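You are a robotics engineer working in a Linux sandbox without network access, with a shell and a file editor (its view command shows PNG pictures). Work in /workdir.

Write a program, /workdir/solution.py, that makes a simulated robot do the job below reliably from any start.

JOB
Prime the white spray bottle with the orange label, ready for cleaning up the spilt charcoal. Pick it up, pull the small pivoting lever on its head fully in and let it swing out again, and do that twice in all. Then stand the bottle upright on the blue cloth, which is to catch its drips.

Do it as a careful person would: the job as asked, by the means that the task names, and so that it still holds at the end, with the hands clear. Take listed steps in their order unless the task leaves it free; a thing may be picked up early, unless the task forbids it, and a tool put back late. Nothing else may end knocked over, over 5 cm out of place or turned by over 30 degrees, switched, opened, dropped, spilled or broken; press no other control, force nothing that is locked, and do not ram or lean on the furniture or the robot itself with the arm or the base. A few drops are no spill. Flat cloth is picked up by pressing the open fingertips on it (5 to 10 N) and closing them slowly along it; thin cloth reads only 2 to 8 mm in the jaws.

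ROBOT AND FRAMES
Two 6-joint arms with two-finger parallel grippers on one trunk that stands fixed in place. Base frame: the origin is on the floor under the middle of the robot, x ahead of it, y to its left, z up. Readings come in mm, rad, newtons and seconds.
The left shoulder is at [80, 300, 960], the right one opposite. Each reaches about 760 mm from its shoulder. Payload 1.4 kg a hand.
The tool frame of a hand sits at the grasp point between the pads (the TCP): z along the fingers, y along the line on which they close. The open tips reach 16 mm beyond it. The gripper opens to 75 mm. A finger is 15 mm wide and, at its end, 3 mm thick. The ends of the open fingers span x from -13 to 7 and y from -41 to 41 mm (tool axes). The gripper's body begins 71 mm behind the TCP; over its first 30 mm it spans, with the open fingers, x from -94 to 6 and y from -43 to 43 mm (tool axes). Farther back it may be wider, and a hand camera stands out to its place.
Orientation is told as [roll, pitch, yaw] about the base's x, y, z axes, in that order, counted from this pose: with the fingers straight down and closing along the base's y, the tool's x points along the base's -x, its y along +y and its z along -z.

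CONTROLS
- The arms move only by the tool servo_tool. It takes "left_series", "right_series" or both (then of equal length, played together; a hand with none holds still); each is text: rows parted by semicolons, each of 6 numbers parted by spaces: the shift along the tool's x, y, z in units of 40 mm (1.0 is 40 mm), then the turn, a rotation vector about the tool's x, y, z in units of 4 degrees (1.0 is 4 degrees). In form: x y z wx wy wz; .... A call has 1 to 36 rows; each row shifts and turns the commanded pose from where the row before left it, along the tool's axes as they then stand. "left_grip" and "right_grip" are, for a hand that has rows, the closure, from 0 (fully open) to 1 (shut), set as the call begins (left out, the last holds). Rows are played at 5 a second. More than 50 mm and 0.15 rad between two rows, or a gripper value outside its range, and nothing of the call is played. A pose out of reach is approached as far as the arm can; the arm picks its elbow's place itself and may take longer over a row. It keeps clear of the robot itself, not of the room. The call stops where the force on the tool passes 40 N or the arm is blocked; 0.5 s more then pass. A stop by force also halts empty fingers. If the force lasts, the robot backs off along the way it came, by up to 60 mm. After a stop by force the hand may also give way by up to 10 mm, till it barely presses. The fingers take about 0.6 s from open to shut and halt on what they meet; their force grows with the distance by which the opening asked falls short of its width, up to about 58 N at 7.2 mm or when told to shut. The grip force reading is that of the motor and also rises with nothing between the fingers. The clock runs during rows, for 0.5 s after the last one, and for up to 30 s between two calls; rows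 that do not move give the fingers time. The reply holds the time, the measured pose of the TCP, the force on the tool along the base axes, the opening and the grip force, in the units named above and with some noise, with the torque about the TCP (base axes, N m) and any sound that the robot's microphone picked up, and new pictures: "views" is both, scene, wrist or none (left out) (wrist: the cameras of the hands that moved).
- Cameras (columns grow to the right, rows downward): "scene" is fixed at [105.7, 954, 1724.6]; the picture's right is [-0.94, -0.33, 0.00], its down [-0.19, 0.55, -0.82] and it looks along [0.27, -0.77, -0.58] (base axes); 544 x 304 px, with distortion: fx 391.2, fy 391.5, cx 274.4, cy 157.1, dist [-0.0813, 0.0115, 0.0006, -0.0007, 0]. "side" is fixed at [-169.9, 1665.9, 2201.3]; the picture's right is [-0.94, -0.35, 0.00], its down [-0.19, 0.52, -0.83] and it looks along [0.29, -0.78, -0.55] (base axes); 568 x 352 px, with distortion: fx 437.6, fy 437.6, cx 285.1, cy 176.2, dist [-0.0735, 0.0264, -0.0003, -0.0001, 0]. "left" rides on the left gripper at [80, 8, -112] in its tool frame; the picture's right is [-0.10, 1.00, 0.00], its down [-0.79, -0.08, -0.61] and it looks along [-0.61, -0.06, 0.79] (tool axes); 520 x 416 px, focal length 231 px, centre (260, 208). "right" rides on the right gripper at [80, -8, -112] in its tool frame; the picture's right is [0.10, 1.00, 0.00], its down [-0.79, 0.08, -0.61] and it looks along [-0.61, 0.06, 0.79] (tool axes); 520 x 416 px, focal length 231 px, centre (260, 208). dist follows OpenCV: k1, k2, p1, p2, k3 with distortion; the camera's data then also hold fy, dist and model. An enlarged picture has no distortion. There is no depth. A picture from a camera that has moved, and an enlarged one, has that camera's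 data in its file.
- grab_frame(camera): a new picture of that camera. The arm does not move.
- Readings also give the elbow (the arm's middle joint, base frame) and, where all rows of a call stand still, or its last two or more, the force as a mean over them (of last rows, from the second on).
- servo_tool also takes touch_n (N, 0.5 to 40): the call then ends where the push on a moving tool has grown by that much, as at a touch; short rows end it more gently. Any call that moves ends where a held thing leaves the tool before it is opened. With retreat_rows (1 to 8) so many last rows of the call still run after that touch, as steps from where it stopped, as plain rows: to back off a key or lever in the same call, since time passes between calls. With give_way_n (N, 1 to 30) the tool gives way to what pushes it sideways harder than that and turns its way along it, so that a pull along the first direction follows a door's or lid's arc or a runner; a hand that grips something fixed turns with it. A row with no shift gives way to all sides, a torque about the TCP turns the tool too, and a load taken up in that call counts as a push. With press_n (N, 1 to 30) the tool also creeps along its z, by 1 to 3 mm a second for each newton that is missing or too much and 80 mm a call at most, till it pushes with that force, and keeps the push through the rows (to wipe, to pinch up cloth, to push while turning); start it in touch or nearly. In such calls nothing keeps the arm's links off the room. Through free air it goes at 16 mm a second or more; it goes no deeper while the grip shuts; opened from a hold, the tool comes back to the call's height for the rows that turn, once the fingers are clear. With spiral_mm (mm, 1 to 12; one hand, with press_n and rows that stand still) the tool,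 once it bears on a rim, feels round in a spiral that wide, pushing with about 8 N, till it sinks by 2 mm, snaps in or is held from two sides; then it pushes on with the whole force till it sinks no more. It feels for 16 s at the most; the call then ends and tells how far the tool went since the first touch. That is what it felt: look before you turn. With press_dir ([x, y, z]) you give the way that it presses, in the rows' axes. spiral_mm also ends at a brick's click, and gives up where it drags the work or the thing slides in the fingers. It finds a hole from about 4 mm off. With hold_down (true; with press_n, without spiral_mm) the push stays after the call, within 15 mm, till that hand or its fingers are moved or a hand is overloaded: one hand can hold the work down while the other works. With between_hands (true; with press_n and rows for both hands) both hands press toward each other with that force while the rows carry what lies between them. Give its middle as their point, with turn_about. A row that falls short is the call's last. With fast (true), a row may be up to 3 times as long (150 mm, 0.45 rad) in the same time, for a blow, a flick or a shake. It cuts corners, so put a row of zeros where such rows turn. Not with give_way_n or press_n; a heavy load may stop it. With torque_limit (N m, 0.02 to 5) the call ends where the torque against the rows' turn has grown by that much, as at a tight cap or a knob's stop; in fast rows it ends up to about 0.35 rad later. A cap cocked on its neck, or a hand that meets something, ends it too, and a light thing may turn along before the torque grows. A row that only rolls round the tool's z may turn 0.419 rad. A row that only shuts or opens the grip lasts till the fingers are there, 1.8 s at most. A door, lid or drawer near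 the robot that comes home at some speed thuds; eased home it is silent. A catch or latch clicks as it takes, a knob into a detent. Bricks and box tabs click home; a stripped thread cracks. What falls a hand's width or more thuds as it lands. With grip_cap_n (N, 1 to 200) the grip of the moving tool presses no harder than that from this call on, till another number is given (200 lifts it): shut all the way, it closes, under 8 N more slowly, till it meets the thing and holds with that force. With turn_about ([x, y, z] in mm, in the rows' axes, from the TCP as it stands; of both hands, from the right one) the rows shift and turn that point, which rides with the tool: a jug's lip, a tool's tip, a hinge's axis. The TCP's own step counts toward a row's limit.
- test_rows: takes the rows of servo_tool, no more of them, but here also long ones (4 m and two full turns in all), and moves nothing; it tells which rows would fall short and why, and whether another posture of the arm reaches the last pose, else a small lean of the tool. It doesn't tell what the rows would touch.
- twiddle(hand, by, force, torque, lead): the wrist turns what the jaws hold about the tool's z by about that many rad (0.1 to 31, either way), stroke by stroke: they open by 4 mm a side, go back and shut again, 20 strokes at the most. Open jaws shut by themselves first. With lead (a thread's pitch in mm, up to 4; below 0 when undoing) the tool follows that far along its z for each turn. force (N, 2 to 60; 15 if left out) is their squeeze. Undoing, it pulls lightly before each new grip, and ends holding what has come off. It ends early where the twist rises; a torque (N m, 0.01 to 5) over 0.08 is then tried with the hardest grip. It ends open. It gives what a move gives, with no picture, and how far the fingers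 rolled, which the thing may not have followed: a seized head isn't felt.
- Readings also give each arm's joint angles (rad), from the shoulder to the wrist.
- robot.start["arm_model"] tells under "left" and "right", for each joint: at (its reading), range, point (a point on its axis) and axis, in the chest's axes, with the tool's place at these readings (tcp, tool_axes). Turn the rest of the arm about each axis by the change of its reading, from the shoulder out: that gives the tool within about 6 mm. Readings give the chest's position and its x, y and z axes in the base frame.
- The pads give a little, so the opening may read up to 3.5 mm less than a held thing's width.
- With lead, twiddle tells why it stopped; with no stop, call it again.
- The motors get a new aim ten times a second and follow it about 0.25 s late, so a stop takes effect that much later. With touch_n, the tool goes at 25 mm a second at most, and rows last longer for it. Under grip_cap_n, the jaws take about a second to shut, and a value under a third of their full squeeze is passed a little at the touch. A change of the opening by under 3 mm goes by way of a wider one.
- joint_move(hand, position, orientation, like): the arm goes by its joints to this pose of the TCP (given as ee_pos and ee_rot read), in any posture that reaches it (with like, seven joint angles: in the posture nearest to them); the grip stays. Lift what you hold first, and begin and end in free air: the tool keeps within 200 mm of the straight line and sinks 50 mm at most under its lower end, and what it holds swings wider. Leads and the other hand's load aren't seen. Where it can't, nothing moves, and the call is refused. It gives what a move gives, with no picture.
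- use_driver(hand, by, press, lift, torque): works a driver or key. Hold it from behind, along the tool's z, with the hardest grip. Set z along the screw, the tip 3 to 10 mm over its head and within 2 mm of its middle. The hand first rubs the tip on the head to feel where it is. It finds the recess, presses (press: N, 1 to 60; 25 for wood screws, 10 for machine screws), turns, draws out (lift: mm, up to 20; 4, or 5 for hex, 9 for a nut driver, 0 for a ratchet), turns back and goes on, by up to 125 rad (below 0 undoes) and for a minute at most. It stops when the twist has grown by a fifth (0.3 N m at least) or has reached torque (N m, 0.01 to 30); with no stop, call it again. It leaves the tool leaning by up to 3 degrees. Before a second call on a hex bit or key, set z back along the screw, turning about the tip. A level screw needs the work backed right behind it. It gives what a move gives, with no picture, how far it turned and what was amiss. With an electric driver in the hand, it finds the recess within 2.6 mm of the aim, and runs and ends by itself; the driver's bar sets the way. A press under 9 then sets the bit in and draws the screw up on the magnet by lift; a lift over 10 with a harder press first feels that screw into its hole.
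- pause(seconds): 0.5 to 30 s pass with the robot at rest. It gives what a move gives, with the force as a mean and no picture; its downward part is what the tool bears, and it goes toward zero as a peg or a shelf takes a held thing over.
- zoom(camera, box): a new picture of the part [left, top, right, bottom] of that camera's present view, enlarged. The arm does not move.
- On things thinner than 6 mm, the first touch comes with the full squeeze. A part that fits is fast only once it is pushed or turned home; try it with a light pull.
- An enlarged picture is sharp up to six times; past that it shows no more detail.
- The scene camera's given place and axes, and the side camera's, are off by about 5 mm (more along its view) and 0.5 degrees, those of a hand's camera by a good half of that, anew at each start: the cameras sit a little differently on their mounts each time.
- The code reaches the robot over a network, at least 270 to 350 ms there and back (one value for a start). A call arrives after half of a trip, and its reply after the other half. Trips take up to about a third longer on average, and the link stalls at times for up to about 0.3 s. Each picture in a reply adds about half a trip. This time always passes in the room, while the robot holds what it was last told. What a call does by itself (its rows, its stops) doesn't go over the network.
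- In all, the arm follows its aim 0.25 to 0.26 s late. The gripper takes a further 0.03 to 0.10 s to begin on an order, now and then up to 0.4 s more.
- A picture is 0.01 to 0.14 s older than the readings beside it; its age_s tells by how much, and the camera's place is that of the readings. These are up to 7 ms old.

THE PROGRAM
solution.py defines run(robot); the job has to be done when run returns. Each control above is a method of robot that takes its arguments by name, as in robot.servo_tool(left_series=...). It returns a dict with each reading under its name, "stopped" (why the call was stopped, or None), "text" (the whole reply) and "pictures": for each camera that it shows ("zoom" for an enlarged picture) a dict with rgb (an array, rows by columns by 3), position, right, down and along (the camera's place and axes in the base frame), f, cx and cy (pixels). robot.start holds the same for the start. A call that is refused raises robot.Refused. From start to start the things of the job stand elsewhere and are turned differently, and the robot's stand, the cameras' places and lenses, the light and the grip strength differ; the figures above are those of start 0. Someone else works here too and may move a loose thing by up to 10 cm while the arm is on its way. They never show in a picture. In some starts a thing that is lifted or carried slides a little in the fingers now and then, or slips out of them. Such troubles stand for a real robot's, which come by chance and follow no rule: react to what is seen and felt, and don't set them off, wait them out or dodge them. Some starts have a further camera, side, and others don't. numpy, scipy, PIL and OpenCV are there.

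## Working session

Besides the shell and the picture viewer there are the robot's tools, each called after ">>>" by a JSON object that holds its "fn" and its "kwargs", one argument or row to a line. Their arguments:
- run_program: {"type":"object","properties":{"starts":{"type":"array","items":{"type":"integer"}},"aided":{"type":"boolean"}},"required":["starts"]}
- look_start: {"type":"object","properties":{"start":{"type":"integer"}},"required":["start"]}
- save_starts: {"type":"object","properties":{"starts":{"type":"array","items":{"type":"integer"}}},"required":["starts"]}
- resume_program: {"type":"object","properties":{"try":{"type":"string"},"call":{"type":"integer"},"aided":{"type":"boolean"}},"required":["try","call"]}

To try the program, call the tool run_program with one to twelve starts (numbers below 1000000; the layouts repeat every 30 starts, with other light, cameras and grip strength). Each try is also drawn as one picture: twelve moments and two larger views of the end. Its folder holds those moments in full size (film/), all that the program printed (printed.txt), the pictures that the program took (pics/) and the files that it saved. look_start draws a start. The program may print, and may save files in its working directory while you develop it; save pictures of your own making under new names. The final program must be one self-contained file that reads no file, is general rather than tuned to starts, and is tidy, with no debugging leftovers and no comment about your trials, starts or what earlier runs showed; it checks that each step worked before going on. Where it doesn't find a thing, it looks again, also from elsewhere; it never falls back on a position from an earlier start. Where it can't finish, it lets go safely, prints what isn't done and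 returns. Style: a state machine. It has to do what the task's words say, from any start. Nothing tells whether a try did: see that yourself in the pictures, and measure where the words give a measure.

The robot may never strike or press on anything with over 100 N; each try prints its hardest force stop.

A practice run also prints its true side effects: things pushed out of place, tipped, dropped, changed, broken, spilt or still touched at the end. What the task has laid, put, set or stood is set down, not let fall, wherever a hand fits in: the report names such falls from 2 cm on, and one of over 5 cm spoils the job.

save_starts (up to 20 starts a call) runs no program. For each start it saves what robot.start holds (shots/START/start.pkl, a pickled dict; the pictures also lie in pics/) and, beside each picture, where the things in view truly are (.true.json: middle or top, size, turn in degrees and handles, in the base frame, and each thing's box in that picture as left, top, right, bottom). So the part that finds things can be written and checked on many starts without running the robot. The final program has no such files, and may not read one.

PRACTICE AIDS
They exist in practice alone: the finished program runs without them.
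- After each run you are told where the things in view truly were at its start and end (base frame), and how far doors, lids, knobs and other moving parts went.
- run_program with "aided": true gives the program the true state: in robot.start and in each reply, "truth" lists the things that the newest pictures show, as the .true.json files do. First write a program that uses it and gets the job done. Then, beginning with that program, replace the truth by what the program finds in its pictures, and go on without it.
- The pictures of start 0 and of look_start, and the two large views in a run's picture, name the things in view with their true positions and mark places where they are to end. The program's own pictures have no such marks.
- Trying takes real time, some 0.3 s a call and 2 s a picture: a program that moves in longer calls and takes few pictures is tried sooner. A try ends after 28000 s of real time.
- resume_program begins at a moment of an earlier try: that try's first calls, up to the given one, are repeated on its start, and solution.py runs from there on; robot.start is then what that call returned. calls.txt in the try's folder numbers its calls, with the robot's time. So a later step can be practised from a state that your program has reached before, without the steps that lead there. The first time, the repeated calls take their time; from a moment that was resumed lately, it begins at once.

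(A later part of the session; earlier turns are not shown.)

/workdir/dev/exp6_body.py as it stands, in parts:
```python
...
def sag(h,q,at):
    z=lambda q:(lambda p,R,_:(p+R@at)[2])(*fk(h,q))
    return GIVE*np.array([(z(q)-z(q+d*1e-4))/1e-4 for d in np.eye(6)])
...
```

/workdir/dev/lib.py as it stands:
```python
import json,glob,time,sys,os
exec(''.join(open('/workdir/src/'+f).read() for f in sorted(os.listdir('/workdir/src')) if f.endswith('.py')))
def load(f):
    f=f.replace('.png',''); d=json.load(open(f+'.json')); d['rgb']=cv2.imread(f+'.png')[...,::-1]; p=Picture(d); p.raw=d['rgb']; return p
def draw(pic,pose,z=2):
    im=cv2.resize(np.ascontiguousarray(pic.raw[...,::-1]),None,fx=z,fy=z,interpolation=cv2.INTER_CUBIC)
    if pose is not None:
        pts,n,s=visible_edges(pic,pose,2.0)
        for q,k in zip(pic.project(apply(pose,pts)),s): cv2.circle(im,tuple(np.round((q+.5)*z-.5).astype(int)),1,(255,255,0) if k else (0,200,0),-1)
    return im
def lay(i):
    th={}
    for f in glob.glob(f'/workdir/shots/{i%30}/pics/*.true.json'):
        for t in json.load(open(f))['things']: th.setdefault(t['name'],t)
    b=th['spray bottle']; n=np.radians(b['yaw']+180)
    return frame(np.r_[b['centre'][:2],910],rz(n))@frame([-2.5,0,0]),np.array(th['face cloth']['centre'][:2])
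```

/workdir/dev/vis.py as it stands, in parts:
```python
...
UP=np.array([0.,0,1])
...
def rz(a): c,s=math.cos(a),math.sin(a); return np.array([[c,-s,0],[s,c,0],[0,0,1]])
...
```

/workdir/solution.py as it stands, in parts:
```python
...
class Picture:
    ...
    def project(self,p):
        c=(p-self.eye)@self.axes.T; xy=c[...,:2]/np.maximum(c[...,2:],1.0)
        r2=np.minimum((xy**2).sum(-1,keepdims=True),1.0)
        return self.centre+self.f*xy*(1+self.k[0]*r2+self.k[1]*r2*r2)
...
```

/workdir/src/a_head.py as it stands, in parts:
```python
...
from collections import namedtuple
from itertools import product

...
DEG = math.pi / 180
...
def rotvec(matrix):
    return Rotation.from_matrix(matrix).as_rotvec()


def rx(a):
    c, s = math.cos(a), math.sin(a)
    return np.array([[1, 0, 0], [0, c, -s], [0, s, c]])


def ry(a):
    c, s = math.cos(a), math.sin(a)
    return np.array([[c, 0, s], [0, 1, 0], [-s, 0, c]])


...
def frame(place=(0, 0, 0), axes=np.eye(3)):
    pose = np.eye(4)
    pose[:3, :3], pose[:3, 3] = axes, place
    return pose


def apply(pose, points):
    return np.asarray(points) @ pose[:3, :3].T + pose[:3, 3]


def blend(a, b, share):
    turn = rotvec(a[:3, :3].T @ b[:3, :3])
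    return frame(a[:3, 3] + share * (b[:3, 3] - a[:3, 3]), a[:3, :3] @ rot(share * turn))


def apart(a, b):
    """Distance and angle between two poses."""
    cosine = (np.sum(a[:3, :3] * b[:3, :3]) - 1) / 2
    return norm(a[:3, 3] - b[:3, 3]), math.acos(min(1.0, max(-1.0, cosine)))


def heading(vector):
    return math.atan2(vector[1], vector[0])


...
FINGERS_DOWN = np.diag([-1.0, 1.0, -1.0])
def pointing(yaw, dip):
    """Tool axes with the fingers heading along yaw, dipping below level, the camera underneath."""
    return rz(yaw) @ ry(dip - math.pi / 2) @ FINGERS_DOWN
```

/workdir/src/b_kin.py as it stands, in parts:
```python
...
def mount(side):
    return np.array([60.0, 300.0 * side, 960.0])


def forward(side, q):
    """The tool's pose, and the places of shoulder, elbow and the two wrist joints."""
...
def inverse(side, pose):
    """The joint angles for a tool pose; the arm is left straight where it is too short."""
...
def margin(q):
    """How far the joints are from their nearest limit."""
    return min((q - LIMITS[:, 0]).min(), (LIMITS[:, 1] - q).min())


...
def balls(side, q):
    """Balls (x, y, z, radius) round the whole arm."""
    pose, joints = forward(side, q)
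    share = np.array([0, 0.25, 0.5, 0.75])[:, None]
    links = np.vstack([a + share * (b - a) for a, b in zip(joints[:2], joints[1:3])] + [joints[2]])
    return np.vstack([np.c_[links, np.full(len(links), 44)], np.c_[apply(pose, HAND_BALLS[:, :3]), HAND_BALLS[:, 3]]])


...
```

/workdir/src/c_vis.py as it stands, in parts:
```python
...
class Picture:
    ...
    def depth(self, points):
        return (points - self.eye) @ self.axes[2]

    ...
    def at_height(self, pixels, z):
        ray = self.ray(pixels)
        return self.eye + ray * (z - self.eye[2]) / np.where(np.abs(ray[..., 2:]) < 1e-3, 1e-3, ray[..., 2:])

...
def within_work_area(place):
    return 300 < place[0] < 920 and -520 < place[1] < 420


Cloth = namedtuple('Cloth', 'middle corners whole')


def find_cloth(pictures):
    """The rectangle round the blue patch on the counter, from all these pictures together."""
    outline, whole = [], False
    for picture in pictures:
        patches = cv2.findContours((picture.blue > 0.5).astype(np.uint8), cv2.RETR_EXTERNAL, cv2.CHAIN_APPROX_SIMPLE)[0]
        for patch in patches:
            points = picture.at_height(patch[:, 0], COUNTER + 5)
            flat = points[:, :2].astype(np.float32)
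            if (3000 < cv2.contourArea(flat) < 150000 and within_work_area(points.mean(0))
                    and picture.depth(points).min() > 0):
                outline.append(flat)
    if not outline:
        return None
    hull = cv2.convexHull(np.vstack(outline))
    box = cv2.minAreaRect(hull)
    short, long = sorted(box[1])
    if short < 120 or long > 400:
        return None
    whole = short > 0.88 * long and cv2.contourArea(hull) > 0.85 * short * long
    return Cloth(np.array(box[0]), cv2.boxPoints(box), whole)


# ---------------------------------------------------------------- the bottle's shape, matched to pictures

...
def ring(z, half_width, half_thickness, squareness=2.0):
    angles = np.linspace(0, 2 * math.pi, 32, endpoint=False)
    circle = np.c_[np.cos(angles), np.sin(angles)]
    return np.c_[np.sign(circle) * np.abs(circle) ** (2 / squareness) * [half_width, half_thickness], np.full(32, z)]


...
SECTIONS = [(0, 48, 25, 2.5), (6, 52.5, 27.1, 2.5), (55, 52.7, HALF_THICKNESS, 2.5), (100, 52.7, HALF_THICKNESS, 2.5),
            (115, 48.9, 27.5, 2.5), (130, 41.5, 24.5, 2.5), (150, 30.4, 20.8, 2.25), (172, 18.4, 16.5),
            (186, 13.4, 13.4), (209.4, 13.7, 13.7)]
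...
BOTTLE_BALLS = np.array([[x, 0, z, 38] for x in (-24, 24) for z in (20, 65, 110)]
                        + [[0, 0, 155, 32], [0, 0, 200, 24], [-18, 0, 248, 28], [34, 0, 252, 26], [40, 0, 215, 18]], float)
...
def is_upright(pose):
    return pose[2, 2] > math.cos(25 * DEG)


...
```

View /workdir/dev/v.png

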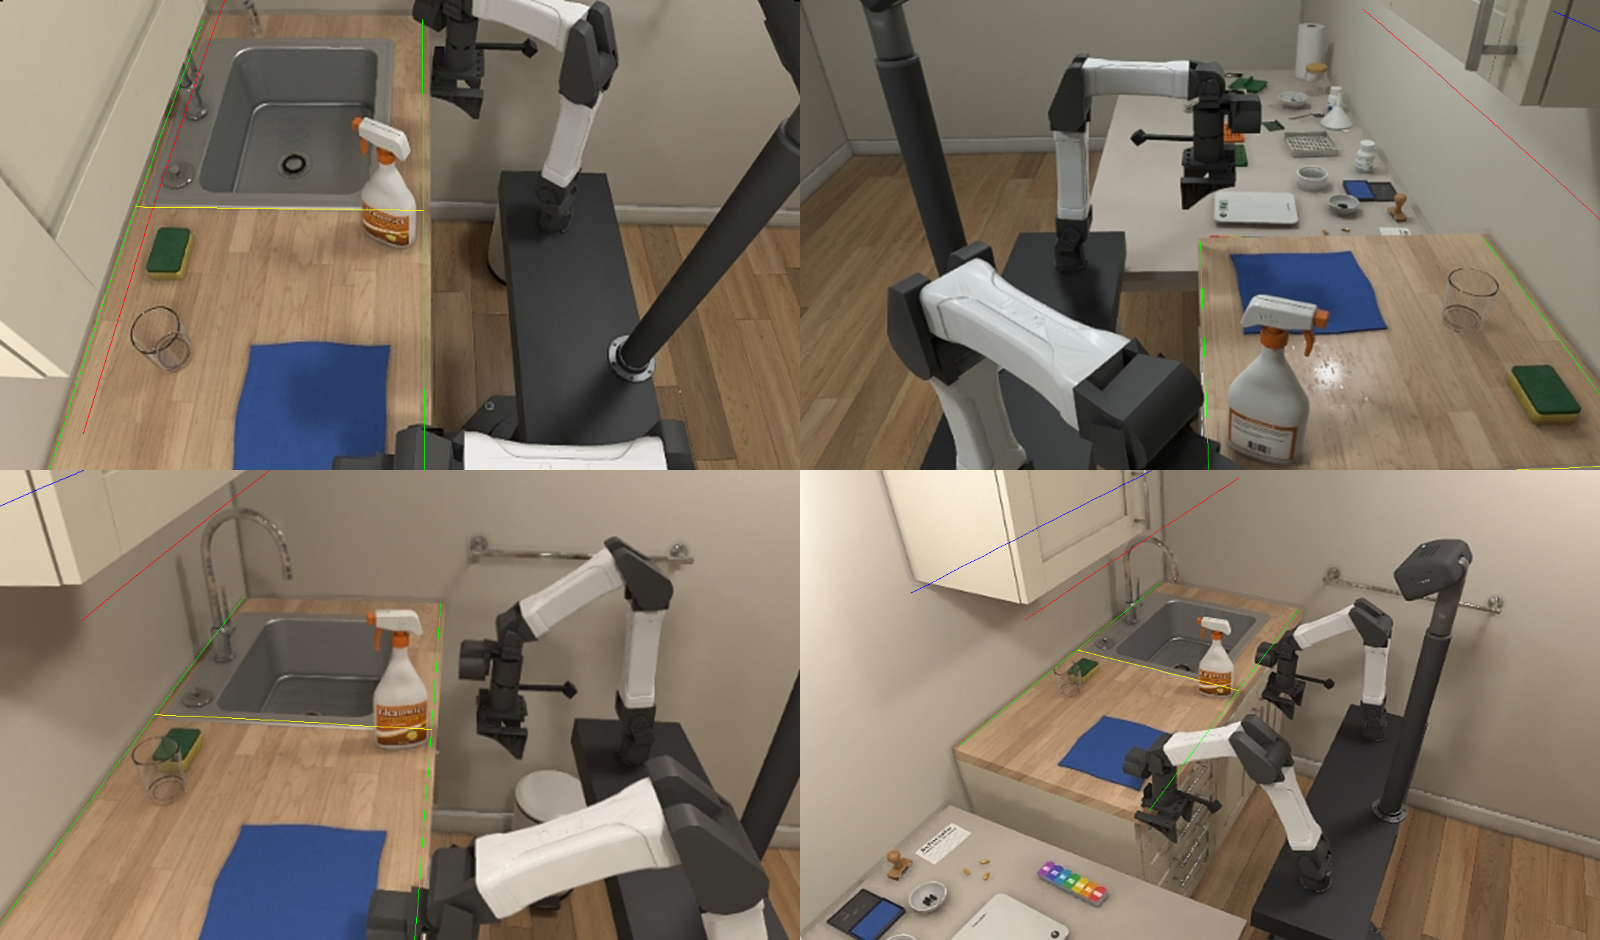

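```bash
cd /workdir; python3 - <<'EOF'
s=open('src/c_vis.py').read()
a=s.index("Cloth = namedtuple"); b=s.index("# ---------------------------------------------------------------- the bottle's shape")
s=s[:a]+'''class Cloth:
    """As much of the cloth as was seen: a convex outline on the counter."""

    def __init__(self, points):
        self.outline = cv2.convexHull(points)
        middle, sides, _ = cv2.minAreaRect(self.outline)
        self.middle, self.near_edge = np.array(middle), float(points[:, 0].min())
        self.plausible = min(sides) > 130 and max(sides) < 400
        self.whole = min(sides) > 0.88 * max(sides) and cv2.contourArea(self.outline) > 0.85 * sides[0] * sides[1]

    def room(self, bottle):
        """How far the foot of a standing bottle stays inside the outline."""
        foot = apply(bottle, ring(*SECTIONS[0])[::4])
        return min(cv2.pointPolygonTest(self.outline, (float(x), float(y)), True) for x, y, _ in foot)


def find_cloth(pictures):
    """The blue patch on the counter, from all these pictures together."""
    patches = []
    for picture in pictures:
        mask = (picture.blue > 0.5).astype(np.uint8)
        for contour in cv2.findContours(mask, cv2.RETR_EXTERNAL, cv2.CHAIN_APPROX_SIMPLE)[0]:
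            points = picture.at_height(contour[:, 0], COUNTER + 5)
            patch = points[:, :2].astype(np.float32)
            if (3000 < cv2.contourArea(patch) < 150000 and within_work_area(points.mean(0))
                    and picture.depth(points).min() > 0):
                patches.append(patch)
    cloth = Cloth(np.vstack(patches)) if patches else None
    return cloth if cloth and cloth.plausible else None


'''+s[b:]
open('src/c_vis.py','w').write(s)
EOF
cat > src/d_plan.py <<'EOF'

# ---------------------------------------------------------------- planning

# The robot calls an arm blocked whose tool trails its command by 100 mm, so the sag must stay below that.
MOST_SAG = 86.0
LIFT = 45.0
STANDOFF = 120.0
MAST_BALLS = np.array([[-40 + 18 * k, 0, 950 + 100 * k, 75] for k in range(8)], float)


def home(side):
    return frame((320, 310 * side, 1150), pointing(0, 10 * DEG))


def backed(pose, distance):
    """The tool's pose drawn back along its fingers."""
    return pose @ frame((0, 0, -distance))


def raised(pose, height):
    return frame(height * UP) @ pose


def head_grip(from_nozzle, skew):
    """The tool's pose in the bottle's frame with the head between the fingers, which lie along it but for skew."""
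    pivot, tcp = (14, 2) if from_nozzle else (-5, 5)
    return frame((pivot, 0, 251), rz(skew)) @ frame((tcp - pivot, 0, 0), pointing(math.pi * from_nozzle, 6 * DEG))


def lever_grip(face):
    """The tool's pose in the bottle's frame for pinching lever and collar, coming at this face (1 or -1).

    The fingers slope up, so that their broad backs pass under the head and under the other hand.
    """
    return frame((16.5, 3 * face, 204), pointing(-face * math.pi / 2, -23 * DEG))


def ease(side, poses):
    """The least joint margin over these tool poses."""
    return min(margin(inverse(side, pose)) for pose in poses)


def can_bear(side, pose, least_margin=0.08, most_sag=MOST_SAG):
    q = inverse(side, pose)
    if margin(q) < least_margin:
        return False
    bend, drop = sag(side, q)
    return drop <= most_sag and margin(q - bend) > least_margin - 0.05


def can_carry(side, start, end):
    return all(can_bear(side, blend(start, end, share), 0.04, MOST_SAG + 2) for share in np.linspace(0.125, 1, 8))


def turned_about(pose, place, yaw):
    """The pose moved level to this place (x, y) and turned about the vertical to this yaw."""
    return frame((*place, pose[2, 3]), rz(yaw - heading(pose[:, 2])) @ pose[:3, :3])


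def carry_options(hand, places, yaws=np.arange(-100, 101, 10) * DEG):
    return [turned_about(hand, place, yaw) for place, yaw in product(places, yaws)]


def grid(low, high, step):
    return [np.array(place) for place in product(*(np.arange(a, b + 1, step) for a, b in zip(low, high)))]


def effort(start, end):
    distance, angle = apart(start, end)
    return distance + 100 * angle


def plan_placing(side, hand, in_hand, cloth, from_here=True):
    """The carrying pose over the cloth, as near its middle as the arm can bear the bottle."""
    places = [place for place in grid(cloth.middle - 60, cloth.middle + 60, 12) if norm(place - cloth.middle) < 56]
    options = carry_options(hand, places)
    options.sort(key=lambda pose: 8 * norm(pose[:2, 3] - cloth.middle) + 100 * apart(hand, pose)[1])
    for pose in options:
        low = raised(pose, -LIFT)
        if (can_bear(side, pose) and cloth.room(pose @ in_hand) > 25 and ease(side, (low, backed(low, STANDOFF))) > 0.08
                and (not from_here or can_carry(side, hand, pose))):
            return pose
    return None


def plan_pick(bottle, cloth, pumped):
    """The hand and grip with which to take the standing bottle, best one that can also set it on the cloth."""
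    options = []
    for name, side in SIDES.items():
        grips = []
        for from_nozzle, skew in product((False, True), np.arange(-40, 41, 5) * DEG):
            grip = head_grip(from_nozzle, skew)
            hand = bottle @ grip
            slack = ease(side, (hand, backed(hand, STANDOFF), raised(hand, 15)))
            if slack > 0.1:
                excess = max(0.0, sag(side, inverse(side, hand))[1] - MOST_SAG)
                grips.append((abs(skew) / DEG + 100 * max(0.0, 0.25 - slack) + 1.5 * excess, from_nozzle, skew))
        if grips:
            cost, from_nozzle, skew = min(grips)
            straight = head_grip(from_nozzle, 0)
            places = plan_placing(side, raised(bottle @ straight, LIFT), inv(straight), cloth, from_here=False) is not None
            options.append((cost + (0 if places else 100 if pumped else 20), name, from_nozzle, skew))
    return min(options)[1:] if options else None


def plan_lift_off(side, hand):
    """The nearest pose on the counter from which the arm can raise the bottle."""
    inward = (mount(side) - hand[:3, 3])[:2]
    places = [hand[:2, 3] + distance * inward / norm(inward) for distance in range(0, 121, 10)]
    options = carry_options(hand, places, heading(hand[:, 2]) + np.arange(-40, 41, 5) * DEG)
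    options.sort(key=lambda pose: effort(hand, pose))
    return next((pose for pose in options if all(can_bear(side, raised(pose, up), 0.05) for up in (0, LIFT))), None)


def clear_counter(cloth):
    """Places well on the counter, between the bottle's side of it and the cloth's middle."""
    return grid((cloth.near_edge + 50, cloth.middle[1] - 280), (cloth.middle[0] + 40, cloth.middle[1]), 20)


def lever_line(bottle, face, distance):
    """The pinching hand's pose at this distance on its level way in."""
    return bottle @ frame((0, face * distance, 0)) @ lever_grip(face)


def plan_pumping(side, hand, in_hand, cloth):
    """A carrying pose on the way to the cloth at which the other hand reaches the lever, and the face it comes at."""
    options = []
    for pose in carry_options(hand, clear_counter(cloth)):
        if can_bear(side, pose, 0.1, MOST_SAG - 2):
            for face in (1, -1):
                slack = ease(-side, [lever_line(pose @ in_hand, face, distance) for distance in (0, STANDOFF)])
                if slack > 0.08:
                    way = effort(hand, pose) + norm(pose[:2, 3] - cloth.middle)
                    options.append((way + 1500 * max(0.0, 0.3 - slack), face, pose))
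    options.sort(key=lambda option: option[0])
    for _, face, pose in options:
        other = balls(-side, inverse(-side, lever_line(pose @ in_hand, face, 0)))
        if gap(balls(side, inverse(side, pose))[:-len(HAND_BALLS)], other) > 20 and can_carry(side, hand, pose):
            return pose, face
    return None


def plan_handover(side, hand, in_hand, cloth):
    """A carrying pose from which to set the bottle down where the other hand can take it."""
    options = []
    for pose in carry_options(hand, clear_counter(cloth)):
        low = raised(pose, -LIFT)
        bottle = low @ in_hand
        astride = cloth.room(bottle) < 15 and cloth.overlap(bottle) > -15
        if not astride and can_bear(side, pose) and ease(side, (low, backed(low, STANDOFF))) > 0.08:
            for from_nozzle in (False, True):
                other = bottle @ head_grip(from_nozzle, 0)
                if can_bear(-side, raised(other, LIFT), 0.15, MOST_SAG + 10):
                    slack = ease(-side, (other, backed(other, STANDOFF), raised(other, LIFT)))
                    drop = sag(-side, inverse(-side, other))[1]
                    options.append((effort(hand, pose) + 1500 * max(0.0, 0.35 - slack) + 20 * max(0.0, drop - 75), pose))
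    options.sort(key=lambda option: option[0])
    return next((pose for _, pose in options if can_carry(side, hand, pose)), None)


def clearance(side, q, obstacles):
    """How far the arm stays from these balls, the counter, the things at its back and the cupboard over it."""
    own = balls(side, q)
    x, z, radius = own[:, 0], own[:, 2], own[:, 3]
    over_counter = np.maximum(z - COUNTER, 300 - x) - radius
    over_things = np.maximum(z - COUNTER - 100, 680 - x) - radius
    under_cupboard = np.maximum(COUNTER + 500 - z, 600 - x) - radius
    return min(gap(own, obstacles), over_counter.min(), over_things.min(), under_cupboard.min())


def plan_route(side, start, end, obstacles):
    """Joint angles at the corners of a free way from start to end."""
    needed = min(25.0, clearance(side, start, obstacles) - 3, clearance(side, end, obstacles) - 3)

    def free(a, b):
        steps = int(np.abs(b - a).max() / 0.05) + 2
        return all(clearance(side, q, obstacles) > needed for q in np.linspace(a, b, steps)[1:])

    if free(start, end):
        return [start, end]
    rest = inverse(side, home(side))
    draws = np.random.default_rng(0).normal(0, 0.4, (300, 6))
    corners = [rest] + [q for q in np.vstack([(start + end) / 2 + draws[:150], rest + draws[150:]]) if margin(q) > 0.1]
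    corners.sort(key=lambda q: norm(q - start) + norm(q - end))
    corners = [q for q in corners if clearance(side, q, obstacles) > needed]
    first = [q for q in corners if free(start, q)]
    for q in first:
        if free(q, end):
            return [start, q, end]
    last = [q for q in corners if free(end, q)]
    return next(([start, a, b, end] for a, b in product(first[:15], last[:15]) if free(a, b)), None)

EOF
python3 - <<'EOF'
s=open('/workdir/src/c_vis.py').read()
a=s.index("    def room(self, bottle)"); b=s.index("def find_cloth")
s=s[:a]+'''    def depths(self, bottle):
        """How far inside the outline the rim of a standing bottle's foot lies, point by point."""
        foot = apply(bottle, ring(*SECTIONS[0])[::4])
        return [cv2.pointPolygonTest(self.outline, (float(x), float(y)), True) for x, y, _ in foot]

    def room(self, bottle):
        return min(self.depths(bottle))

    def overlap(self, bottle):
        return max(self.depths(bottle))


'''+s[b:]
open('/workdir/src/c_vis.py','w').write(s)
EOF
cat > dev/t_plan.py <<'EOF'
exec(open('/workdir/dev/lib.py').read())
def mk(cl): return Cloth(np.array([cl+[a,b] for a in (-122,122) for b in (-122,122)],np.float32))
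d=lambda T:'(%.0f,%.0f,%.0f)'%(T[0,3],T[1,3],heading(T[:,2])/DEG)
def sim(B,cl,verbose=True):
    cloth=mk(cl); pumped=False; o=[]
    for rnd in range(3):
        pk=plan_pick(B,cloth,pumped)
        if not pk: return o+['NOPICK'],False
        name,fn,skew=pk; s=SIDES[name]; H=B@head_grip(fn,skew); ih=inv(head_grip(fn,0))
        obs=np.vstack([np.c_[apply(B,BOTTLE_BALLS[:,:3]),BOTTLE_BALLS[:,3]],balls(-s,inverse(-s,home(-s))),MAST_BALLS])
        r=plan_route(s,inverse(s,home(s)),inverse(s,backed(H,STANDOFF)),obs)
        L=plan_lift_off(s,H)
        o+=[name[0],int(fn),round(skew/DEG),'rt%s'%(len(r) if r else 'NONE'),'drag%.0f/%.0f'%(apart(L,H)[0],apart(L,H)[1]/DEG) if L is not None else 'NOLIFT']
        if L is None or r is None: return o,False
        H=raised(L,LIFT)
        if not pumped:
            pp=plan_pumping(s,H,ih,cloth)
            if not pp: return o+['NOPUMP'],False
            H,face=pp; b=H@ih
            obs=np.vstack([np.c_[apply(b,BOTTLE_BALLS[:,:3]),BOTTLE_BALLS[:,3]],balls(s,inverse(s,H)),MAST_BALLS])
            r=plan_route(-s,inverse(-s,home(-s)),inverse(-s,lever_line(b,face,STANDOFF)),obs)
            o+=['pump',d(H),'%.2f'%ease(-s,[lever_line(b,face,k) for k in (0,STANDOFF)]),'rt%s'%(len(r) if r else 'NONE')]; pumped=True
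            if r is None: return o,False
        P=plan_placing(s,H,ih,cloth)
        if P is not None: return o+['place',d(P),'off%.0f'%norm(P[:2,3]-cl),'sag%.0f'%sag(s,inverse(s,P))[1]],True
        P=plan_handover(s,H,ih,cloth)
        if P is None: return o+['NOHAND'],False
        o+=['hand',d(P)]; B=raised(P,-LIFT)@ih
    return o+['LOOP'],False
if __name__=='__main__':
  for i in range(30):
    B,cl=lay(i); t=time.time(); o,ok=sim(B,cl); print(i,cl.astype(int),*o,'%.1fs'%(time.time()-t))
EOF
python3 dev/t_plan.py
```

```text
0 [572  78] r 0 0 rt2 drag0/0 pump (580,-122,30) 0.38 rt2 place (560,78,10) off12 sag80 0.3s
1 [522 178] r 0 0 rt2 drag10/0 pump (550,-42,40) 0.34 rt2 place (498,154,20) off34 sag81 0.3s
2 [672 128] r 0 0 rt2 drag0/0 pump (600,-132,30) 0.42 rt2 NOHAND 0.4s
3 [522  78] r 0 -20 rt2 drag0/5 pump (550,18,50) 0.37 rt2 place (522,78,60) off0 sag82 0.3s
4 [622 178] r 0 0 rt2 drag0/5 pump (570,-102,30) 0.34 rt2 hand (550,-22,0) l 0 0 rt2 drag0/0 place (622,178,0) off0 sag85 0.6s
5 [672 128] r 0 0 rt2 drag0/0 pump (600,-132,30) 0.42 rt2 NOHAND 0.4s
6 [522 128] l 0 -5 rt2 drag10/0 pump (510,108,-30) 0.32 rt2 place (522,128,-30) off0 sag78 0.3s
7 [572 128] r 0 0 rt2 drag0/5 pump (600,-72,40) 0.39 rt2 place (548,104,60) off34 sag86 0.2s
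8 [572 178] r 1 0 rt2 drag0/0 pump (500,-2,40) 0.36 rt2 hand (500,-2,0) l 1 0 rt2 drag0/0 place (572,178,0) off0 sag79 0.7s
9 [522 128] r 0 0 rt2 drag0/0 pump (550,68,60) 0.43 rt2 place (510,128,70) off12 sag80 0.3s
10 [572 128] r 1 0 rt2 drag0/0 pump (580,-112,30) 0.37 rt2 place (536,116,20) off38 sag85 0.3s
11 [572  78] r 1 0 rt2 drag0/0 pump (540,-142,20) 0.30 rt2 place (560,78,10) off12 sag80 0.3s
12 [572 178] l 0 0 rt2 drag40/15 pump (560,138,-20) 0.32 rt2 place (572,178,-20) off0 sag82 0.3s
13 [572  78] l 1 0 rt2 drag30/20 pump (560,58,-40) 0.36 rt2 place (572,78,-40) off0 sag81 0.2s
14 [522 128] r 1 0 rt2 drag0/0 pump (550,-72,30) 0.30 rt2 place (522,128,20) off0 sag84 0.3s
15 [572  78] r 1 0 rt2 drag0/0 pump (560,-182,10) 0.32 rt2 place (560,78,10) off12 sag80 0.3s
16 [572 128] l 1 0 rt2 drag0/20 pump (560,128,-20) 0.30 rt2 place (572,128,-20) off0 sag84 0.3s
17 [572 128] r 1 0 rt2 drag0/0 pump (520,-152,20) 0.31 rt2 place (536,116,20) off38 sag85 0.3s
18 [522 178] l 0 0 rt2 drag0/0 pump (530,178,-10) 0.30 rt2 place (522,178,-10) off0 sag78 0.3s
19 [572 178] r 1 5 rt2 drag0/0 pump (560,-102,30) 0.34 rt2 hand (540,-42,0) l 1 0 rt2 drag0/0 place (572,178,0) off0 sag79 0.7s
20 [622 178] r 1 0 rt2 drag0/0 pump (550,-82,30) 0.31 rt2 hand (550,-22,-0) l 1 0 rt2 drag0/0 place (622,178,0) off0 sag85 0.6s
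21 [522 128] r 0 -5 rt2 drag40/15 pump (550,-32,40) 0.33 rt2 place (510,128,70) off12 sag80 0.3s
22 [572 178] l 1 0 rt2 drag0/5 pump (500,-82,-80) 0.31 rt2 place (572,178,-60) off0 sag51 0.3s
23 [572 128] l 0 5 rt2 drag0/5 pump (500,-52,-80) 0.31 rt2 place (572,128,-70) off0 sag49 0.3s
24 [522 178] r 0 0 rt2 drag0/0 pump (530,-22,40) 0.32 rt2 place (498,154,20) off34 sag81 0.3s
25 [572  78] r 0 0 rt2 drag0/0 pump (580,-122,30) 0.38 rt2 place (560,78,10) off12 sag80 0.3s
26 [522 128] r 0 0 rt2 drag0/0 pump (510,-32,40) 0.34 rt2 place (522,128,20) off0 sag84 0.3s
27 [572  78] r 1 -35 rt2 drag0/0 pump (560,18,50) 0.39 rt2 place (560,78,60) off12 sag83 0.3s
28 [572 178] l 0 0 rt2 drag0/0 pump (520,-42,-80) 0.30 rt2 place (572,178,-60) off0 sag51 0.3s
29 [572 128] r 0 0 rt2 drag0/0 pump (600,-72,40) 0.39 rt2 place (548,104,60) off34 sag86 0.3s
```

```bash
cd /workdir; python3 - <<'EOF'
s=open('src/d_plan.py').read()
s=s.replace('''    """Places well on the counter, between the bottle's side of it and the cloth's middle."""
    return grid((cloth.near_edge + 50, cloth.middle[1] - 280), (cloth.middle[0] + 40, cloth.middle[1]), 20)
''','''    """Places on the counter, between the bottle's side of it and the cloth's middle."""
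    return grid((cloth.near_edge + 5, cloth.middle[1] - 260), (cloth.middle[0] + 40, cloth.middle[1]), 20)


def brink(pose, cloth):
    """A cost for having the bottle near the counter's front edge or the sink."""
    return 4 * max(0.0, cloth.near_edge + 60 - pose[0, 3]) + 2 * max(0.0, -80 - pose[1, 3])
''')
s=s.replace("way = effort(hand, pose) + norm(pose[:2, 3] - cloth.middle)","way = effort(hand, pose) + norm(pose[:2, 3] - cloth.middle) + brink(pose, cloth)")
s=s.replace("options.append((effort(hand, pose) + 1500 * max(0.0, 0.35 - slack) + 20 * max(0.0, drop - 75), pose))","strain = 1500 * max(0.0, 0.35 - slack) + 20 * max(0.0, drop - 75)\n                    options.append((effort(hand, pose) + brink(pose, cloth) + strain, pose))")
open('src/d_plan.py','w').write(s)
EOF
python3 dev/t_plan.py | sed -n '1,9p;20,21p'
cat > src/e_arm.py <<'EOF'

# ---------------------------------------------------------------- moving the arms

class Setback(Exception):
    """A step did not work; the job goes on from a fresh look."""


class Rig:
    """The robot with its latest readings."""

    def __init__(self, robot):
        self.robot, self.readings = robot, robot.start
        self.arms = {name: Arm(self, name) for name in SIDES}

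    def servo(self, **arguments):
        try:
            self.readings = self.robot.servo_tool(**arguments)
        except self.robot.Refused as refusal:
            raise Setback(f'a move was refused ({refusal})')
        if self.readings['stopped']:
            # After a stop the robot commands both arms to where they are, so neither bears a load any more.
            for arm in self.arms.values():
                arm.goal = None
            raise Setback(self.readings['stopped'])

    def picture(self, camera):
        return Picture(self.robot.grab_frame(camera=camera)['pictures'][camera])

    def close_up(self, camera, view, place, radius):
        """An enlarged picture of what lies within radius of this place, as far as it is in the view."""
        half = radius * view.focal[0] / view.depth(place)
        middle = view.project(place)
        box = np.r_[np.maximum(middle - half, 0), np.minimum(middle + half, view.size)]
        return Picture(self.robot.zoom(camera=camera, box=[int(v) for v in box])['pictures']['zoom'])


class Arm:
    """One arm. Its joints are soft: to hold the bottle at a goal, it is commanded beyond that by their sag."""

    def __init__(self, rig, name):
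        self.rig, self.name, self.side = rig, name, SIDES[name]
        self.goal, self.load = None, 0.0

    @property
    def pose(self):
        roll, pitch, yaw = self.rig.readings[self.name + '_ee_rot']
        return frame(self.rig.readings[self.name + '_ee_pos'], rz(yaw) @ ry(pitch) @ rx(roll) @ FINGERS_DOWN)

    @property
    def joints(self):
        return inverse(self.side, self.pose)

    @property
    def opening(self):
        return self.rig.readings[self.name + '_opening']

    def play(self, poses):
        """Send the steps between these poses, one row for each."""
        steps = [inv(a) @ b for a, b in zip(poses, poses[1:])]
        rows = [' '.join(f'{v:.5f}' for v in np.r_[step[:3, 3] / 40, rotvec(step[:3, :3]) / (4 * DEG)]) for step in steps]
        for first in range(0, len(rows), 36):
            self.rig.servo(**{self.name + '_series': '; '.join(rows[first:first + 36])})

    def set_opening(self, opening):
        self.rig.servo(**{self.name + '_series': '; '.join(['0 0 0 0 0 0'] * 4), self.name + '_grip': 1 - opening / 75})

    def line(self, target, step=15.0):
        """Move the empty hand straight from where it reads to the target."""
        start = self.pose
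        distance, angle = apart(start, target)
        count = int(max(distance / step, angle / 0.08)) + 1
        self.play([blend(start, target, share) for share in np.linspace(0, 1, count + 1)])

    def travel(self, target, obstacles):
        """Move the empty hand to the target by its joints, round the obstacles."""
        route = plan_route(self.side, self.joints, inverse(self.side, target), obstacles)
        if route is None:
            raise Setback(f'no free way for the {self.name} arm')
        poses = [forward(self.side, route[0])[0]]
        for start, end in zip(route, route[1:]):
            fine = [forward(self.side, q)[0] for q in np.linspace(start, end, 41)]
            distance, angle = np.max([apart(a, b) for a, b in zip(fine, fine[1:])], 0) * 40
            count = int(max(distance / 40, angle / 0.13, np.abs(end - start).max() / 0.13)) + 1
            poses += [forward(self.side, q)[0] for q in np.linspace(start, end, count + 1)[1:]]
            poses.append(poses[-1])
        self.play(poses)

    def command(self, goal, load):
        """The pose to command so that the hand rests at goal while it bears this share of the bottle."""
        q = inverse(self.side, goal)
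        bend, drop = sag(self.side, q)
        return forward(self.side, q - min(load, (MOST_SAG + 3) / drop) * bend)[0]

    def bear(self, goal, load=None, step=12.0):
        """Move the holding hand straight to goal, and change the share of the weight that it bears."""
        load = self.load if load is None else load
        distance, angle = apart(self.goal, goal)
        count = int(max(distance / step, angle / 0.05, abs(load - self.load) * 10)) + 2
        self.play([self.command(blend(self.goal, goal, share), self.load + share * (load - self.load))
                   for share in np.linspace(0, 1, count + 1)])
        self.goal, self.load = goal, load

EOF
cat > src/f_job.py <<'EOF'

# ---------------------------------------------------------------- the job

STROKES = 2
MOST_SETBACKS = 10
GOOD_SUPPORT = 0.45
HEAD_OPENING = (17, 29)
LEVER_IN_OPENING = (42, 57)
FIXED_DOUBT = (30, 30, 8, 0.02, 0.02, 0.3)
FIRST_DOUBT = (20, 20, 20, 0.08, 0.08, 0.15)
NEXT_DOUBT = (8, 8, 8, 0.025, 0.025, 0.025)


class State(Enum):
    READY = auto()
    SURVEY = auto()
    PICK = auto()
    LIFT = auto()
    PRESENT = auto()
    PUMP = auto()
    DELIVER = auto()
    SET_DOWN = auto()
    RECOVER = auto()
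    PARK = auto()
    END = auto()


class Job:
    def __init__(self, robot):
        self.rig = Rig(robot)
        self.cameras = [name for name in ('scene', 'side') if name in robot.start['pictures']]
        self.bottle = self.cloth = None
        self.holder = self.in_hand = self.pinch_face = None
        self.near_bottle = set()
        self.strokes = self.setbacks = 0
        self.stood_on_cloth = self.done = False

    def run(self):
        state = State.READY
        while state is not State.END:
            try:
                state = getattr(self, state.name.lower())()
            except Setback as setback:
                print(f'{state.name}: {setback}')
                self.setbacks += 1
                state = State.RECOVER if self.setbacks < MOST_SETBACKS + 4 else State.END
        if self.strokes < STROKES:
            print(f'Not done: the lever was pulled {self.strokes} of {STROKES} times.')
        print('Done: the bottle is primed and stands on the cloth.' if self.done
              else 'Not done: the bottle was not stood on the cloth.')

    # ------------------------------------------------------------ states

    def ready(self):
        """Bring both hands up from beside the counter, to where they hide little of it."""
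        pictures = [Picture(self.rig.readings['pictures'][camera]) for camera in self.cameras]
        seen = max((search(picture, STANDING) for picture in pictures), key=lambda seen: seen.support)
        self.bottle = seen.pose if seen.support > GOOD_SUPPORT else None
        for arm in self.rig.arms.values():
            pose = arm.pose
            arm.line(frame((-20, 30 * arm.side, max(0.0, 1030 - pose[2, 3]))) @ pose, 30)
            arm.travel(home(arm.side), self.obstacles(arm))
        return State.SURVEY

    def survey(self):
        """Find bottle and cloth, and decide what is left to do."""
        if not (self.look_from_afar() or self.look_with_hands()):
            raise Setback('the bottle or the cloth was not found')
        if not is_upright(self.bottle):
            raise Setback('the bottle is lying')
        if self.stood_on_cloth and self.cloth.room(self.bottle) > -5:
            self.done = True
            return State.PARK
        self.stood_on_cloth = False
        return State.PICK

    def pick(self):
        """Close the fingers on the bottle's head."""
        plan = plan_pick(self.bottle, self.cloth, self.strokes == STROKES)
        if plan is None:
            raise Setback('the bottle is out of reach')
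        name, from_nozzle, skew = plan
        arm, grip = self.rig.arms[name], head_grip(from_nozzle, skew)
        self.send_home(self.other(arm))
        arm.travel(backed(self.bottle @ grip, STANDOFF), self.obstacles(arm))
        self.steer_in(arm, lambda distance: backed(self.bottle @ grip, distance))
        arm.set_opening(0)
        if not HEAD_OPENING[0] < arm.opening < HEAD_OPENING[1]:
            raise Setback(f'the fingers closed to {arm.opening:.0f} mm, which is not the head')
        self.holder, self.in_hand = arm, inv(head_grip(from_nozzle, 0))
        arm.goal, arm.load = arm.pose, 0.0
        self.rest_height = arm.goal[2, 3]
        return State.LIFT

    def lift(self):
        """Take up the weight, draw the bottle in if the arm could not bear it out there, and raise it."""
        arm = self.holder
        start = plan_lift_off(arm.side, arm.goal)
        if start is None:
            raise Setback('the arm cannot bear the bottle here')
        arm.bear(arm.goal, 1.0)
        if effort(arm.goal, start) > 1:
            self.carry(start, 6)
        self.carry(raised(start, LIFT), 5)
        if arm.pose[2, 3] < self.rest_height + LIFT / 2:
            raise Setback('the bottle did not come off the counter')
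        return State.PRESENT if self.strokes < STROKES else State.DELIVER

    def present(self):
        """Hold the bottle where the other hand can work the lever."""
        plan = plan_pumping(self.holder.side, self.holder.goal, self.in_hand, self.cloth)
        if plan is None:
            raise Setback('there is no place where both hands reach the bottle')
        pose, self.pinch_face = plan
        self.carry(pose)
        self.check_hold()
        return State.PUMP

    def pump(self):
        """Pinch lever and collar together and let go, until that has been done twice."""
        arm, face = self.other(self.holder), self.pinch_face
        arm.travel(lever_line(self.bottle, face, STANDOFF), self.obstacles(arm))
        self.steer_in(arm, lambda distance: lever_line(self.bottle, face, distance))
        while self.strokes < STROKES:
            try:
                arm.set_opening(0)
            finally:
                closed = arm.opening
                self.strokes += LEVER_IN_OPENING[0] < closed < LEVER_IN_OPENING[1]
            arm.set_opening(75)
            self.check_grip()
            if not LEVER_IN_OPENING[0] < closed < LEVER_IN_OPENING[1]:
                raise Setback(f'the fingers closed to {closed:.0f} mm, which is not the lever pulled in')
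        self.back_off(arm)
        self.send_home(arm)
        return State.DELIVER

    def deliver(self):
        """Carry the bottle over the cloth, or else to where the other hand can take it there."""
        arm = self.holder
        self.check_hold()
        self.cloth = find_cloth([self.rig.picture(camera) for camera in self.cameras]) or self.cloth
        pose = plan_placing(arm.side, arm.goal, self.in_hand, self.cloth)
        self.over_cloth = pose is not None
        if pose is None:
            pose = plan_handover(arm.side, arm.goal, self.in_hand, self.cloth)
        if pose is None:
            raise Setback('the cloth is out of reach')
        self.carry(pose)
        return State.SET_DOWN

    def set_down(self):
        """Lower the bottle till it stands, let go and draw back."""
        arm = self.holder
        self.lower()
        self.release()
        self.stood_on_cloth = self.over_cloth
        self.back_off(arm)
        self.send_home(arm)
        return State.SURVEY

    def recover(self):
        """Get both hands free and clear of the bottle, leaving it standing if it is still held."""
        holder = self.holder
        holding = holder is not None and holder.opening > HEAD_OPENING[0]
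        for arm in [arm for arm in self.near_bottle if arm is not holder]:
            arm.set_opening(75)
            if holder is not None and (not holding or holder.goal is None):
                # The bottle has come down, perhaps with its head on these fingers: they follow it first.
                arm.line(raised(arm.pose, -LIFT), 8)
            self.back_off(arm)
        if holder is not None:
            if holding and holder.goal is not None:
                self.lower()
            self.release()
            self.back_off(holder)
        for arm in self.rig.arms.values():
            self.send_home(arm)
        return State.SURVEY if self.setbacks < MOST_SETBACKS else State.END

    def park(self):
        for arm in self.rig.arms.values():
            self.send_home(arm)
        return State.END

    # ------------------------------------------------------------ looking

    def look_from_afar(self):
        """Find bottle and cloth with the fixed cameras."""
        views = {camera: self.rig.picture(camera) for camera in self.cameras}
        self.cloth = find_cloth(views.values()) or self.cloth
        for stances in (STANDING, LYING):
            rough = [(search(view, stances), camera) for camera, view in views.items()]
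            for seen, camera in sorted(rough, key=lambda found: -found[0].support):
                if seen.support > 0.25:
                    picture = self.rig.close_up(camera, views[camera], apply(seen.pose, (0, 0, 135)), 180)
                    seen = search(picture, stances)
                    if seen.support > 0.6:
                        self.bottle = seen.pose
                        return self.cloth is not None
        self.bottle = None
        return False

    def look_with_hands(self):
        """Look for what is missing with the hands' cameras, from several sides."""
        for name, yaw in product(('right', 'left'), (-35, 0, 35)):
            arm = self.rig.arms[name]
            arm.travel(frame((310, 290 * arm.side, 1130), pointing((yaw - 20 * arm.side) * DEG, 45 * DEG)),
                       self.obstacles(arm))
            picture = self.rig.picture(name)
            self.cloth = self.cloth or find_cloth([picture])
            if self.bottle is None:
                seen = search(picture, STANDING + LYING)
                self.bottle = seen.pose if seen.support > 0.55 else None
            if self.bottle is not None and self.cloth is not None:
                return True
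        return False

    def sight(self, arm, window, doubt, yaws=(0,)):
        """Correct the bottle's pose by this hand's camera."""
        seen = track(self.rig.picture(arm.name), self.bottle, window, doubt, yaws)
        if seen.support < 0.3:
            raise Setback(f'the {arm.name} camera does not show the bottle where it was')
        self.bottle = seen.pose

    def check_grip(self):
        if self.holder is not None and self.holder.opening < HEAD_OPENING[0]:
            raise Setback('the bottle slipped out of the fingers')

    def check_hold(self):
        """See how the bottle sits in the fingers now."""
        arm = self.holder
        self.sight(arm, 20, (6, 6, 6, 0.03, 0.03, 0.03))
        self.in_hand = inv(arm.pose) @ self.bottle
        if inv(self.in_hand)[2, 3] > 266:
            raise Setback('the bottle has slid to the end of the grip')

    # ------------------------------------------------------------ moving

    def other(self, arm):
        return next(other for other in self.rig.arms.values() if other is not arm)

    def obstacles(self, arm):
        other = self.other(arm)
        found = [MAST_BALLS, balls(other.side, other.joints)]
        if self.bottle is not None:
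            found.append(np.c_[apply(self.bottle, BOTTLE_BALLS[:, :3]), BOTTLE_BALLS[:, 3]])
        return np.vstack(found)

    def send_home(self, arm):
        if effort(arm.pose, home(arm.side)) > 40:
            arm.travel(home(arm.side), self.obstacles(arm))
            self.check_grip()

    def steer_in(self, arm, target):
        """Bring the open hand to target(0) by stages, correcting by its camera; target takes the distance left."""
        self.sight(arm, 60, FIRST_DOUBT, (0, -0.3, 0.3))
        for distance, tolerance in ((STANDOFF, 25), (65, 8), (35, 3.5), (0, 3)):
            for _ in range(4):
                self.check_grip()
                goal = target(distance)
                miss, angle = apart(arm.pose, goal)
                if miss < tolerance and angle < (1.5 + tolerance / 4) * DEG:
                    break
                if margin(inverse(arm.side, goal)) < -0.03:
                    raise Setback(f'the {arm.name} hand does not reach the bottle from here')
                if distance < STANDOFF:
                    self.near_bottle.add(arm)
                arm.line(goal)
                self.sight(arm, 25, NEXT_DOUBT)
        if apart(arm.pose, target(0))[0] > 8:
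            raise Setback(f'the {arm.name} hand did not get to the bottle')

    def carry(self, goal, step=12.0):
        arm = self.holder
        arm.bear(goal, step=step)
        self.check_grip()
        self.bottle = arm.pose @ self.in_hand

    def lower(self):
        """Hand the bottle's weight back to what is under it, until the arm pushes neither way."""
        arm = self.holder
        self.carry(raised(arm.goal, self.rest_height - 3 - arm.goal[2, 3]), 5)
        arm.bear(arm.goal, 0.0)
        for _ in range(3):
            if apart(arm.pose, arm.goal)[0] > 4:
                arm.bear(arm.pose, step=5)
        self.check_grip()
        self.bottle = arm.pose @ self.in_hand

    def release(self):
        arm = self.holder
        arm.set_opening(75)
        self.holder, arm.goal = None, None

    def back_off(self, arm):
        """Draw the open hand back level, as far as the arm allows."""
        pose = arm.pose
        away = -rz(heading(pose[:, 2]))[:, 0]
        ways = [frame(distance * away) @ pose for distance in np.arange(STANDOFF, 0, -10)]
        arm.line(next((way for way in ways if ease(arm.side, [way]) > 0.03), ways[-1]))
        self.near_bottle.discard(arm)


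def run(robot):
    Job(robot).run()
EOF
sed -i 's/^from itertools import product/from enum import Enum, auto\nfrom itertools import product/' src/a_head.py
cat > dev/debug.py <<'EOF'


# ---- development instrumentation
import pickle as _pk
_log=open('log.txt','w')
def L(*a): print(*a,file=_log,flush=True)
def _r(v,n=0): return ' '.join(('%%.%df'%n)%x for x in np.ravel(v))
def _pose(T): return '[%s yaw %.0f dip %.1f roll %.1f]'%(_r(T[:3,3]),heading(T[:,2])/DEG,-math.asin(T[2,2])/DEG,math.asin(T[2,1])/DEG)
def _bot(T): return '[%s yaw %.0f tilt %s]'%(_r(T[:3,3]),heading(T[:,0])/DEG,_r(T[:2,2]/DEG,1)) if T is not None else None
_n=[0]; _sights=[]
def _truth(r):
    t={x['name']:x for x in r.get('truth',[])} if isinstance(r,dict) else {}
    if 'spray bottle' in t: L('    TRUE',t['spray bottle']['centre'],t['spray bottle'].get('yaw'),t.get('spray bottle trigger',{}).get('now'))
class _Spy:
    def __init__(s,r): s._r=r; s.start=r.start; s.Refused=r.Refused
    def __getattr__(s,k):
        def f(**a):
            r=getattr(s._r,k)(**a); _n[0]+=1
            if k=='servo_tool':
                h='left' if 'left_series' in a else 'right'; roll,pitch,yaw=r[h+'_ee_rot']
                L('  #%d %.0fs'%(_n[0],r['clock']),h[0],a[h+'_series'].count(';')+1,'rows',a.get(h+'_grip',''),_pose(frame(r[h+'_ee_pos'],rz(yaw)@ry(pitch)@rx(roll)@FINGERS_DOWN)),'open',r['left_opening'],r['right_opening'],'F',_r(r[h+'_wrist_force']),r[h+'_gripper_force'],r['stopped'] or '',[l for l in r['text'].split('\n') if 'sound' in l] or '')
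            _truth(r); return r
        return f
def _wrap(cls,name,after=None,before=None):
    old=getattr(cls,name)
    def new(self,*a,**k):
        if before: before(self,*a,**k)
        try: out=old(self,*a,**k)
        except Setback as e:
            if before: L('  SETBACK',e)
            raise
        if after: after(self,out,*a,**k)
        return out
    setattr(cls,name,new)
for _s in State:
    if _s is not State.END: _wrap(Job,_s.name.lower(),before=lambda j,n=_s.name:L(n,'bottle',_bot(j.bottle),'cloth',None if j.cloth is None else _r(j.cloth.middle)))
_track=track
def track(picture,guess,window,doubt,yaws=(0,)):
    s=_track(picture,guess,window,doubt,yaws); _sights.append((_n[0],guess,s.pose,s.support)); _pk.dump(_sights,open('sights.pkl','wb'))
    L('  #%d sight %.2f moved %s / %.1f'%(_n[0],s.support,_r(apply(s.pose,COLLAR_PLACE)-apply(guess,COLLAR_PLACE)),apart(s.pose,guess)[1]/DEG)); return s
_search=search
def search(picture,stances,**k):
    s=_search(picture,stances,**k); L('  #%d search %d %.2f'%(_n[0],len(stances),s.support),_bot(s.pose)); return s
_wrap(Job,'sight',after=lambda j,o,arm,*a:L('     tcp in bottle',_pose(inv(j.bottle)@arm.pose),'bottle',_bot(j.bottle)))
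_wrap(Arm,'bear',after=lambda a,o,*x,**k:L('     err',_r(a.pose[:3,3]-a.goal[:3,3]),'%.1f'%(apart(a.pose,a.goal)[1]/DEG),'lead %.0f'%apart(a.pose,a.command(a.goal,a.load))[0],'model %.0f'%sag(a.side,inverse(a.side,a.goal))[1]))
def run(robot):
    Job(_Spy(robot)).run()
EOF
cat > dev/build.sh <<'EOF'
#!/bin/bash
cd /workdir; cat src/*.py > solution.py
if [ "$1" != final ]; then cat dev/debug.py $1 >> solution.py; fi
python3 -m pyflakes solution.py 2>/dev/null | head; python3 -c "import ast;ast.parse(open('solution.py').read())"; wc -l solution.py
EOF
chmod +x dev/build.sh; dev/build.sh
```

```text
0 [572  78] r 0 0 rt2 drag0/0 pump (555,-82,30) 0.30 rt2 place (560,78,10) off12 sag80 0.5s
1 [522 178] r 0 0 rt2 drag10/0 pump (545,-42,40) 0.34 rt2 place (498,154,20) off34 sag81 0.5s
2 [672 128] r 0 0 rt2 drag0/0 pump (615,-52,50) 0.42 rt2 NOHAND 0.7s
3 [522  78] r 0 -20 rt2 drag0/5 pump (545,18,50) 0.38 rt2 place (522,78,60) off0 sag82 0.5s
4 [622 178] r 0 0 rt2 drag0/5 pump (565,-42,40) 0.34 rt2 hand (565,-22,0) l 0 0 rt2 drag0/0 place (622,178,0) off0 sag85 0.6s
5 [672 128] r 0 0 rt2 drag0/0 pump (615,-32,50) 0.40 rt2 NOHAND 0.4s
6 [522 128] l 0 -5 rt2 drag10/0 pump (505,108,-30) 0.32 rt2 place (522,128,-30) off0 sag78 0.3s
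7 [572 128] r 0 0 rt2 drag0/5 pump (595,-72,40) 0.38 rt2 place (548,104,60) off34 sag86 0.3s
8 [572 178] r 1 0 rt2 drag0/0 pump (515,-2,40) 0.34 rt2 hand (515,-2,0) l 1 0 rt2 drag0/0 place (572,178,0) off0 sag79 0.7s
19 [572 178] r 1 5 rt2 drag0/0 pump (555,-82,30) 0.31 rt2 hand (515,-62,0) l 1 0 rt2 drag0/0 place (572,178,0) off0 sag79 0.7s
20 [622 178] r 1 0 rt2 drag0/0 pump (565,-42,40) 0.35 rt2 hand (565,-22,-0) l 1 0 rt2 drag0/0 place (622,178,0) off0 sag85 0.6s
1135 solution.py
```

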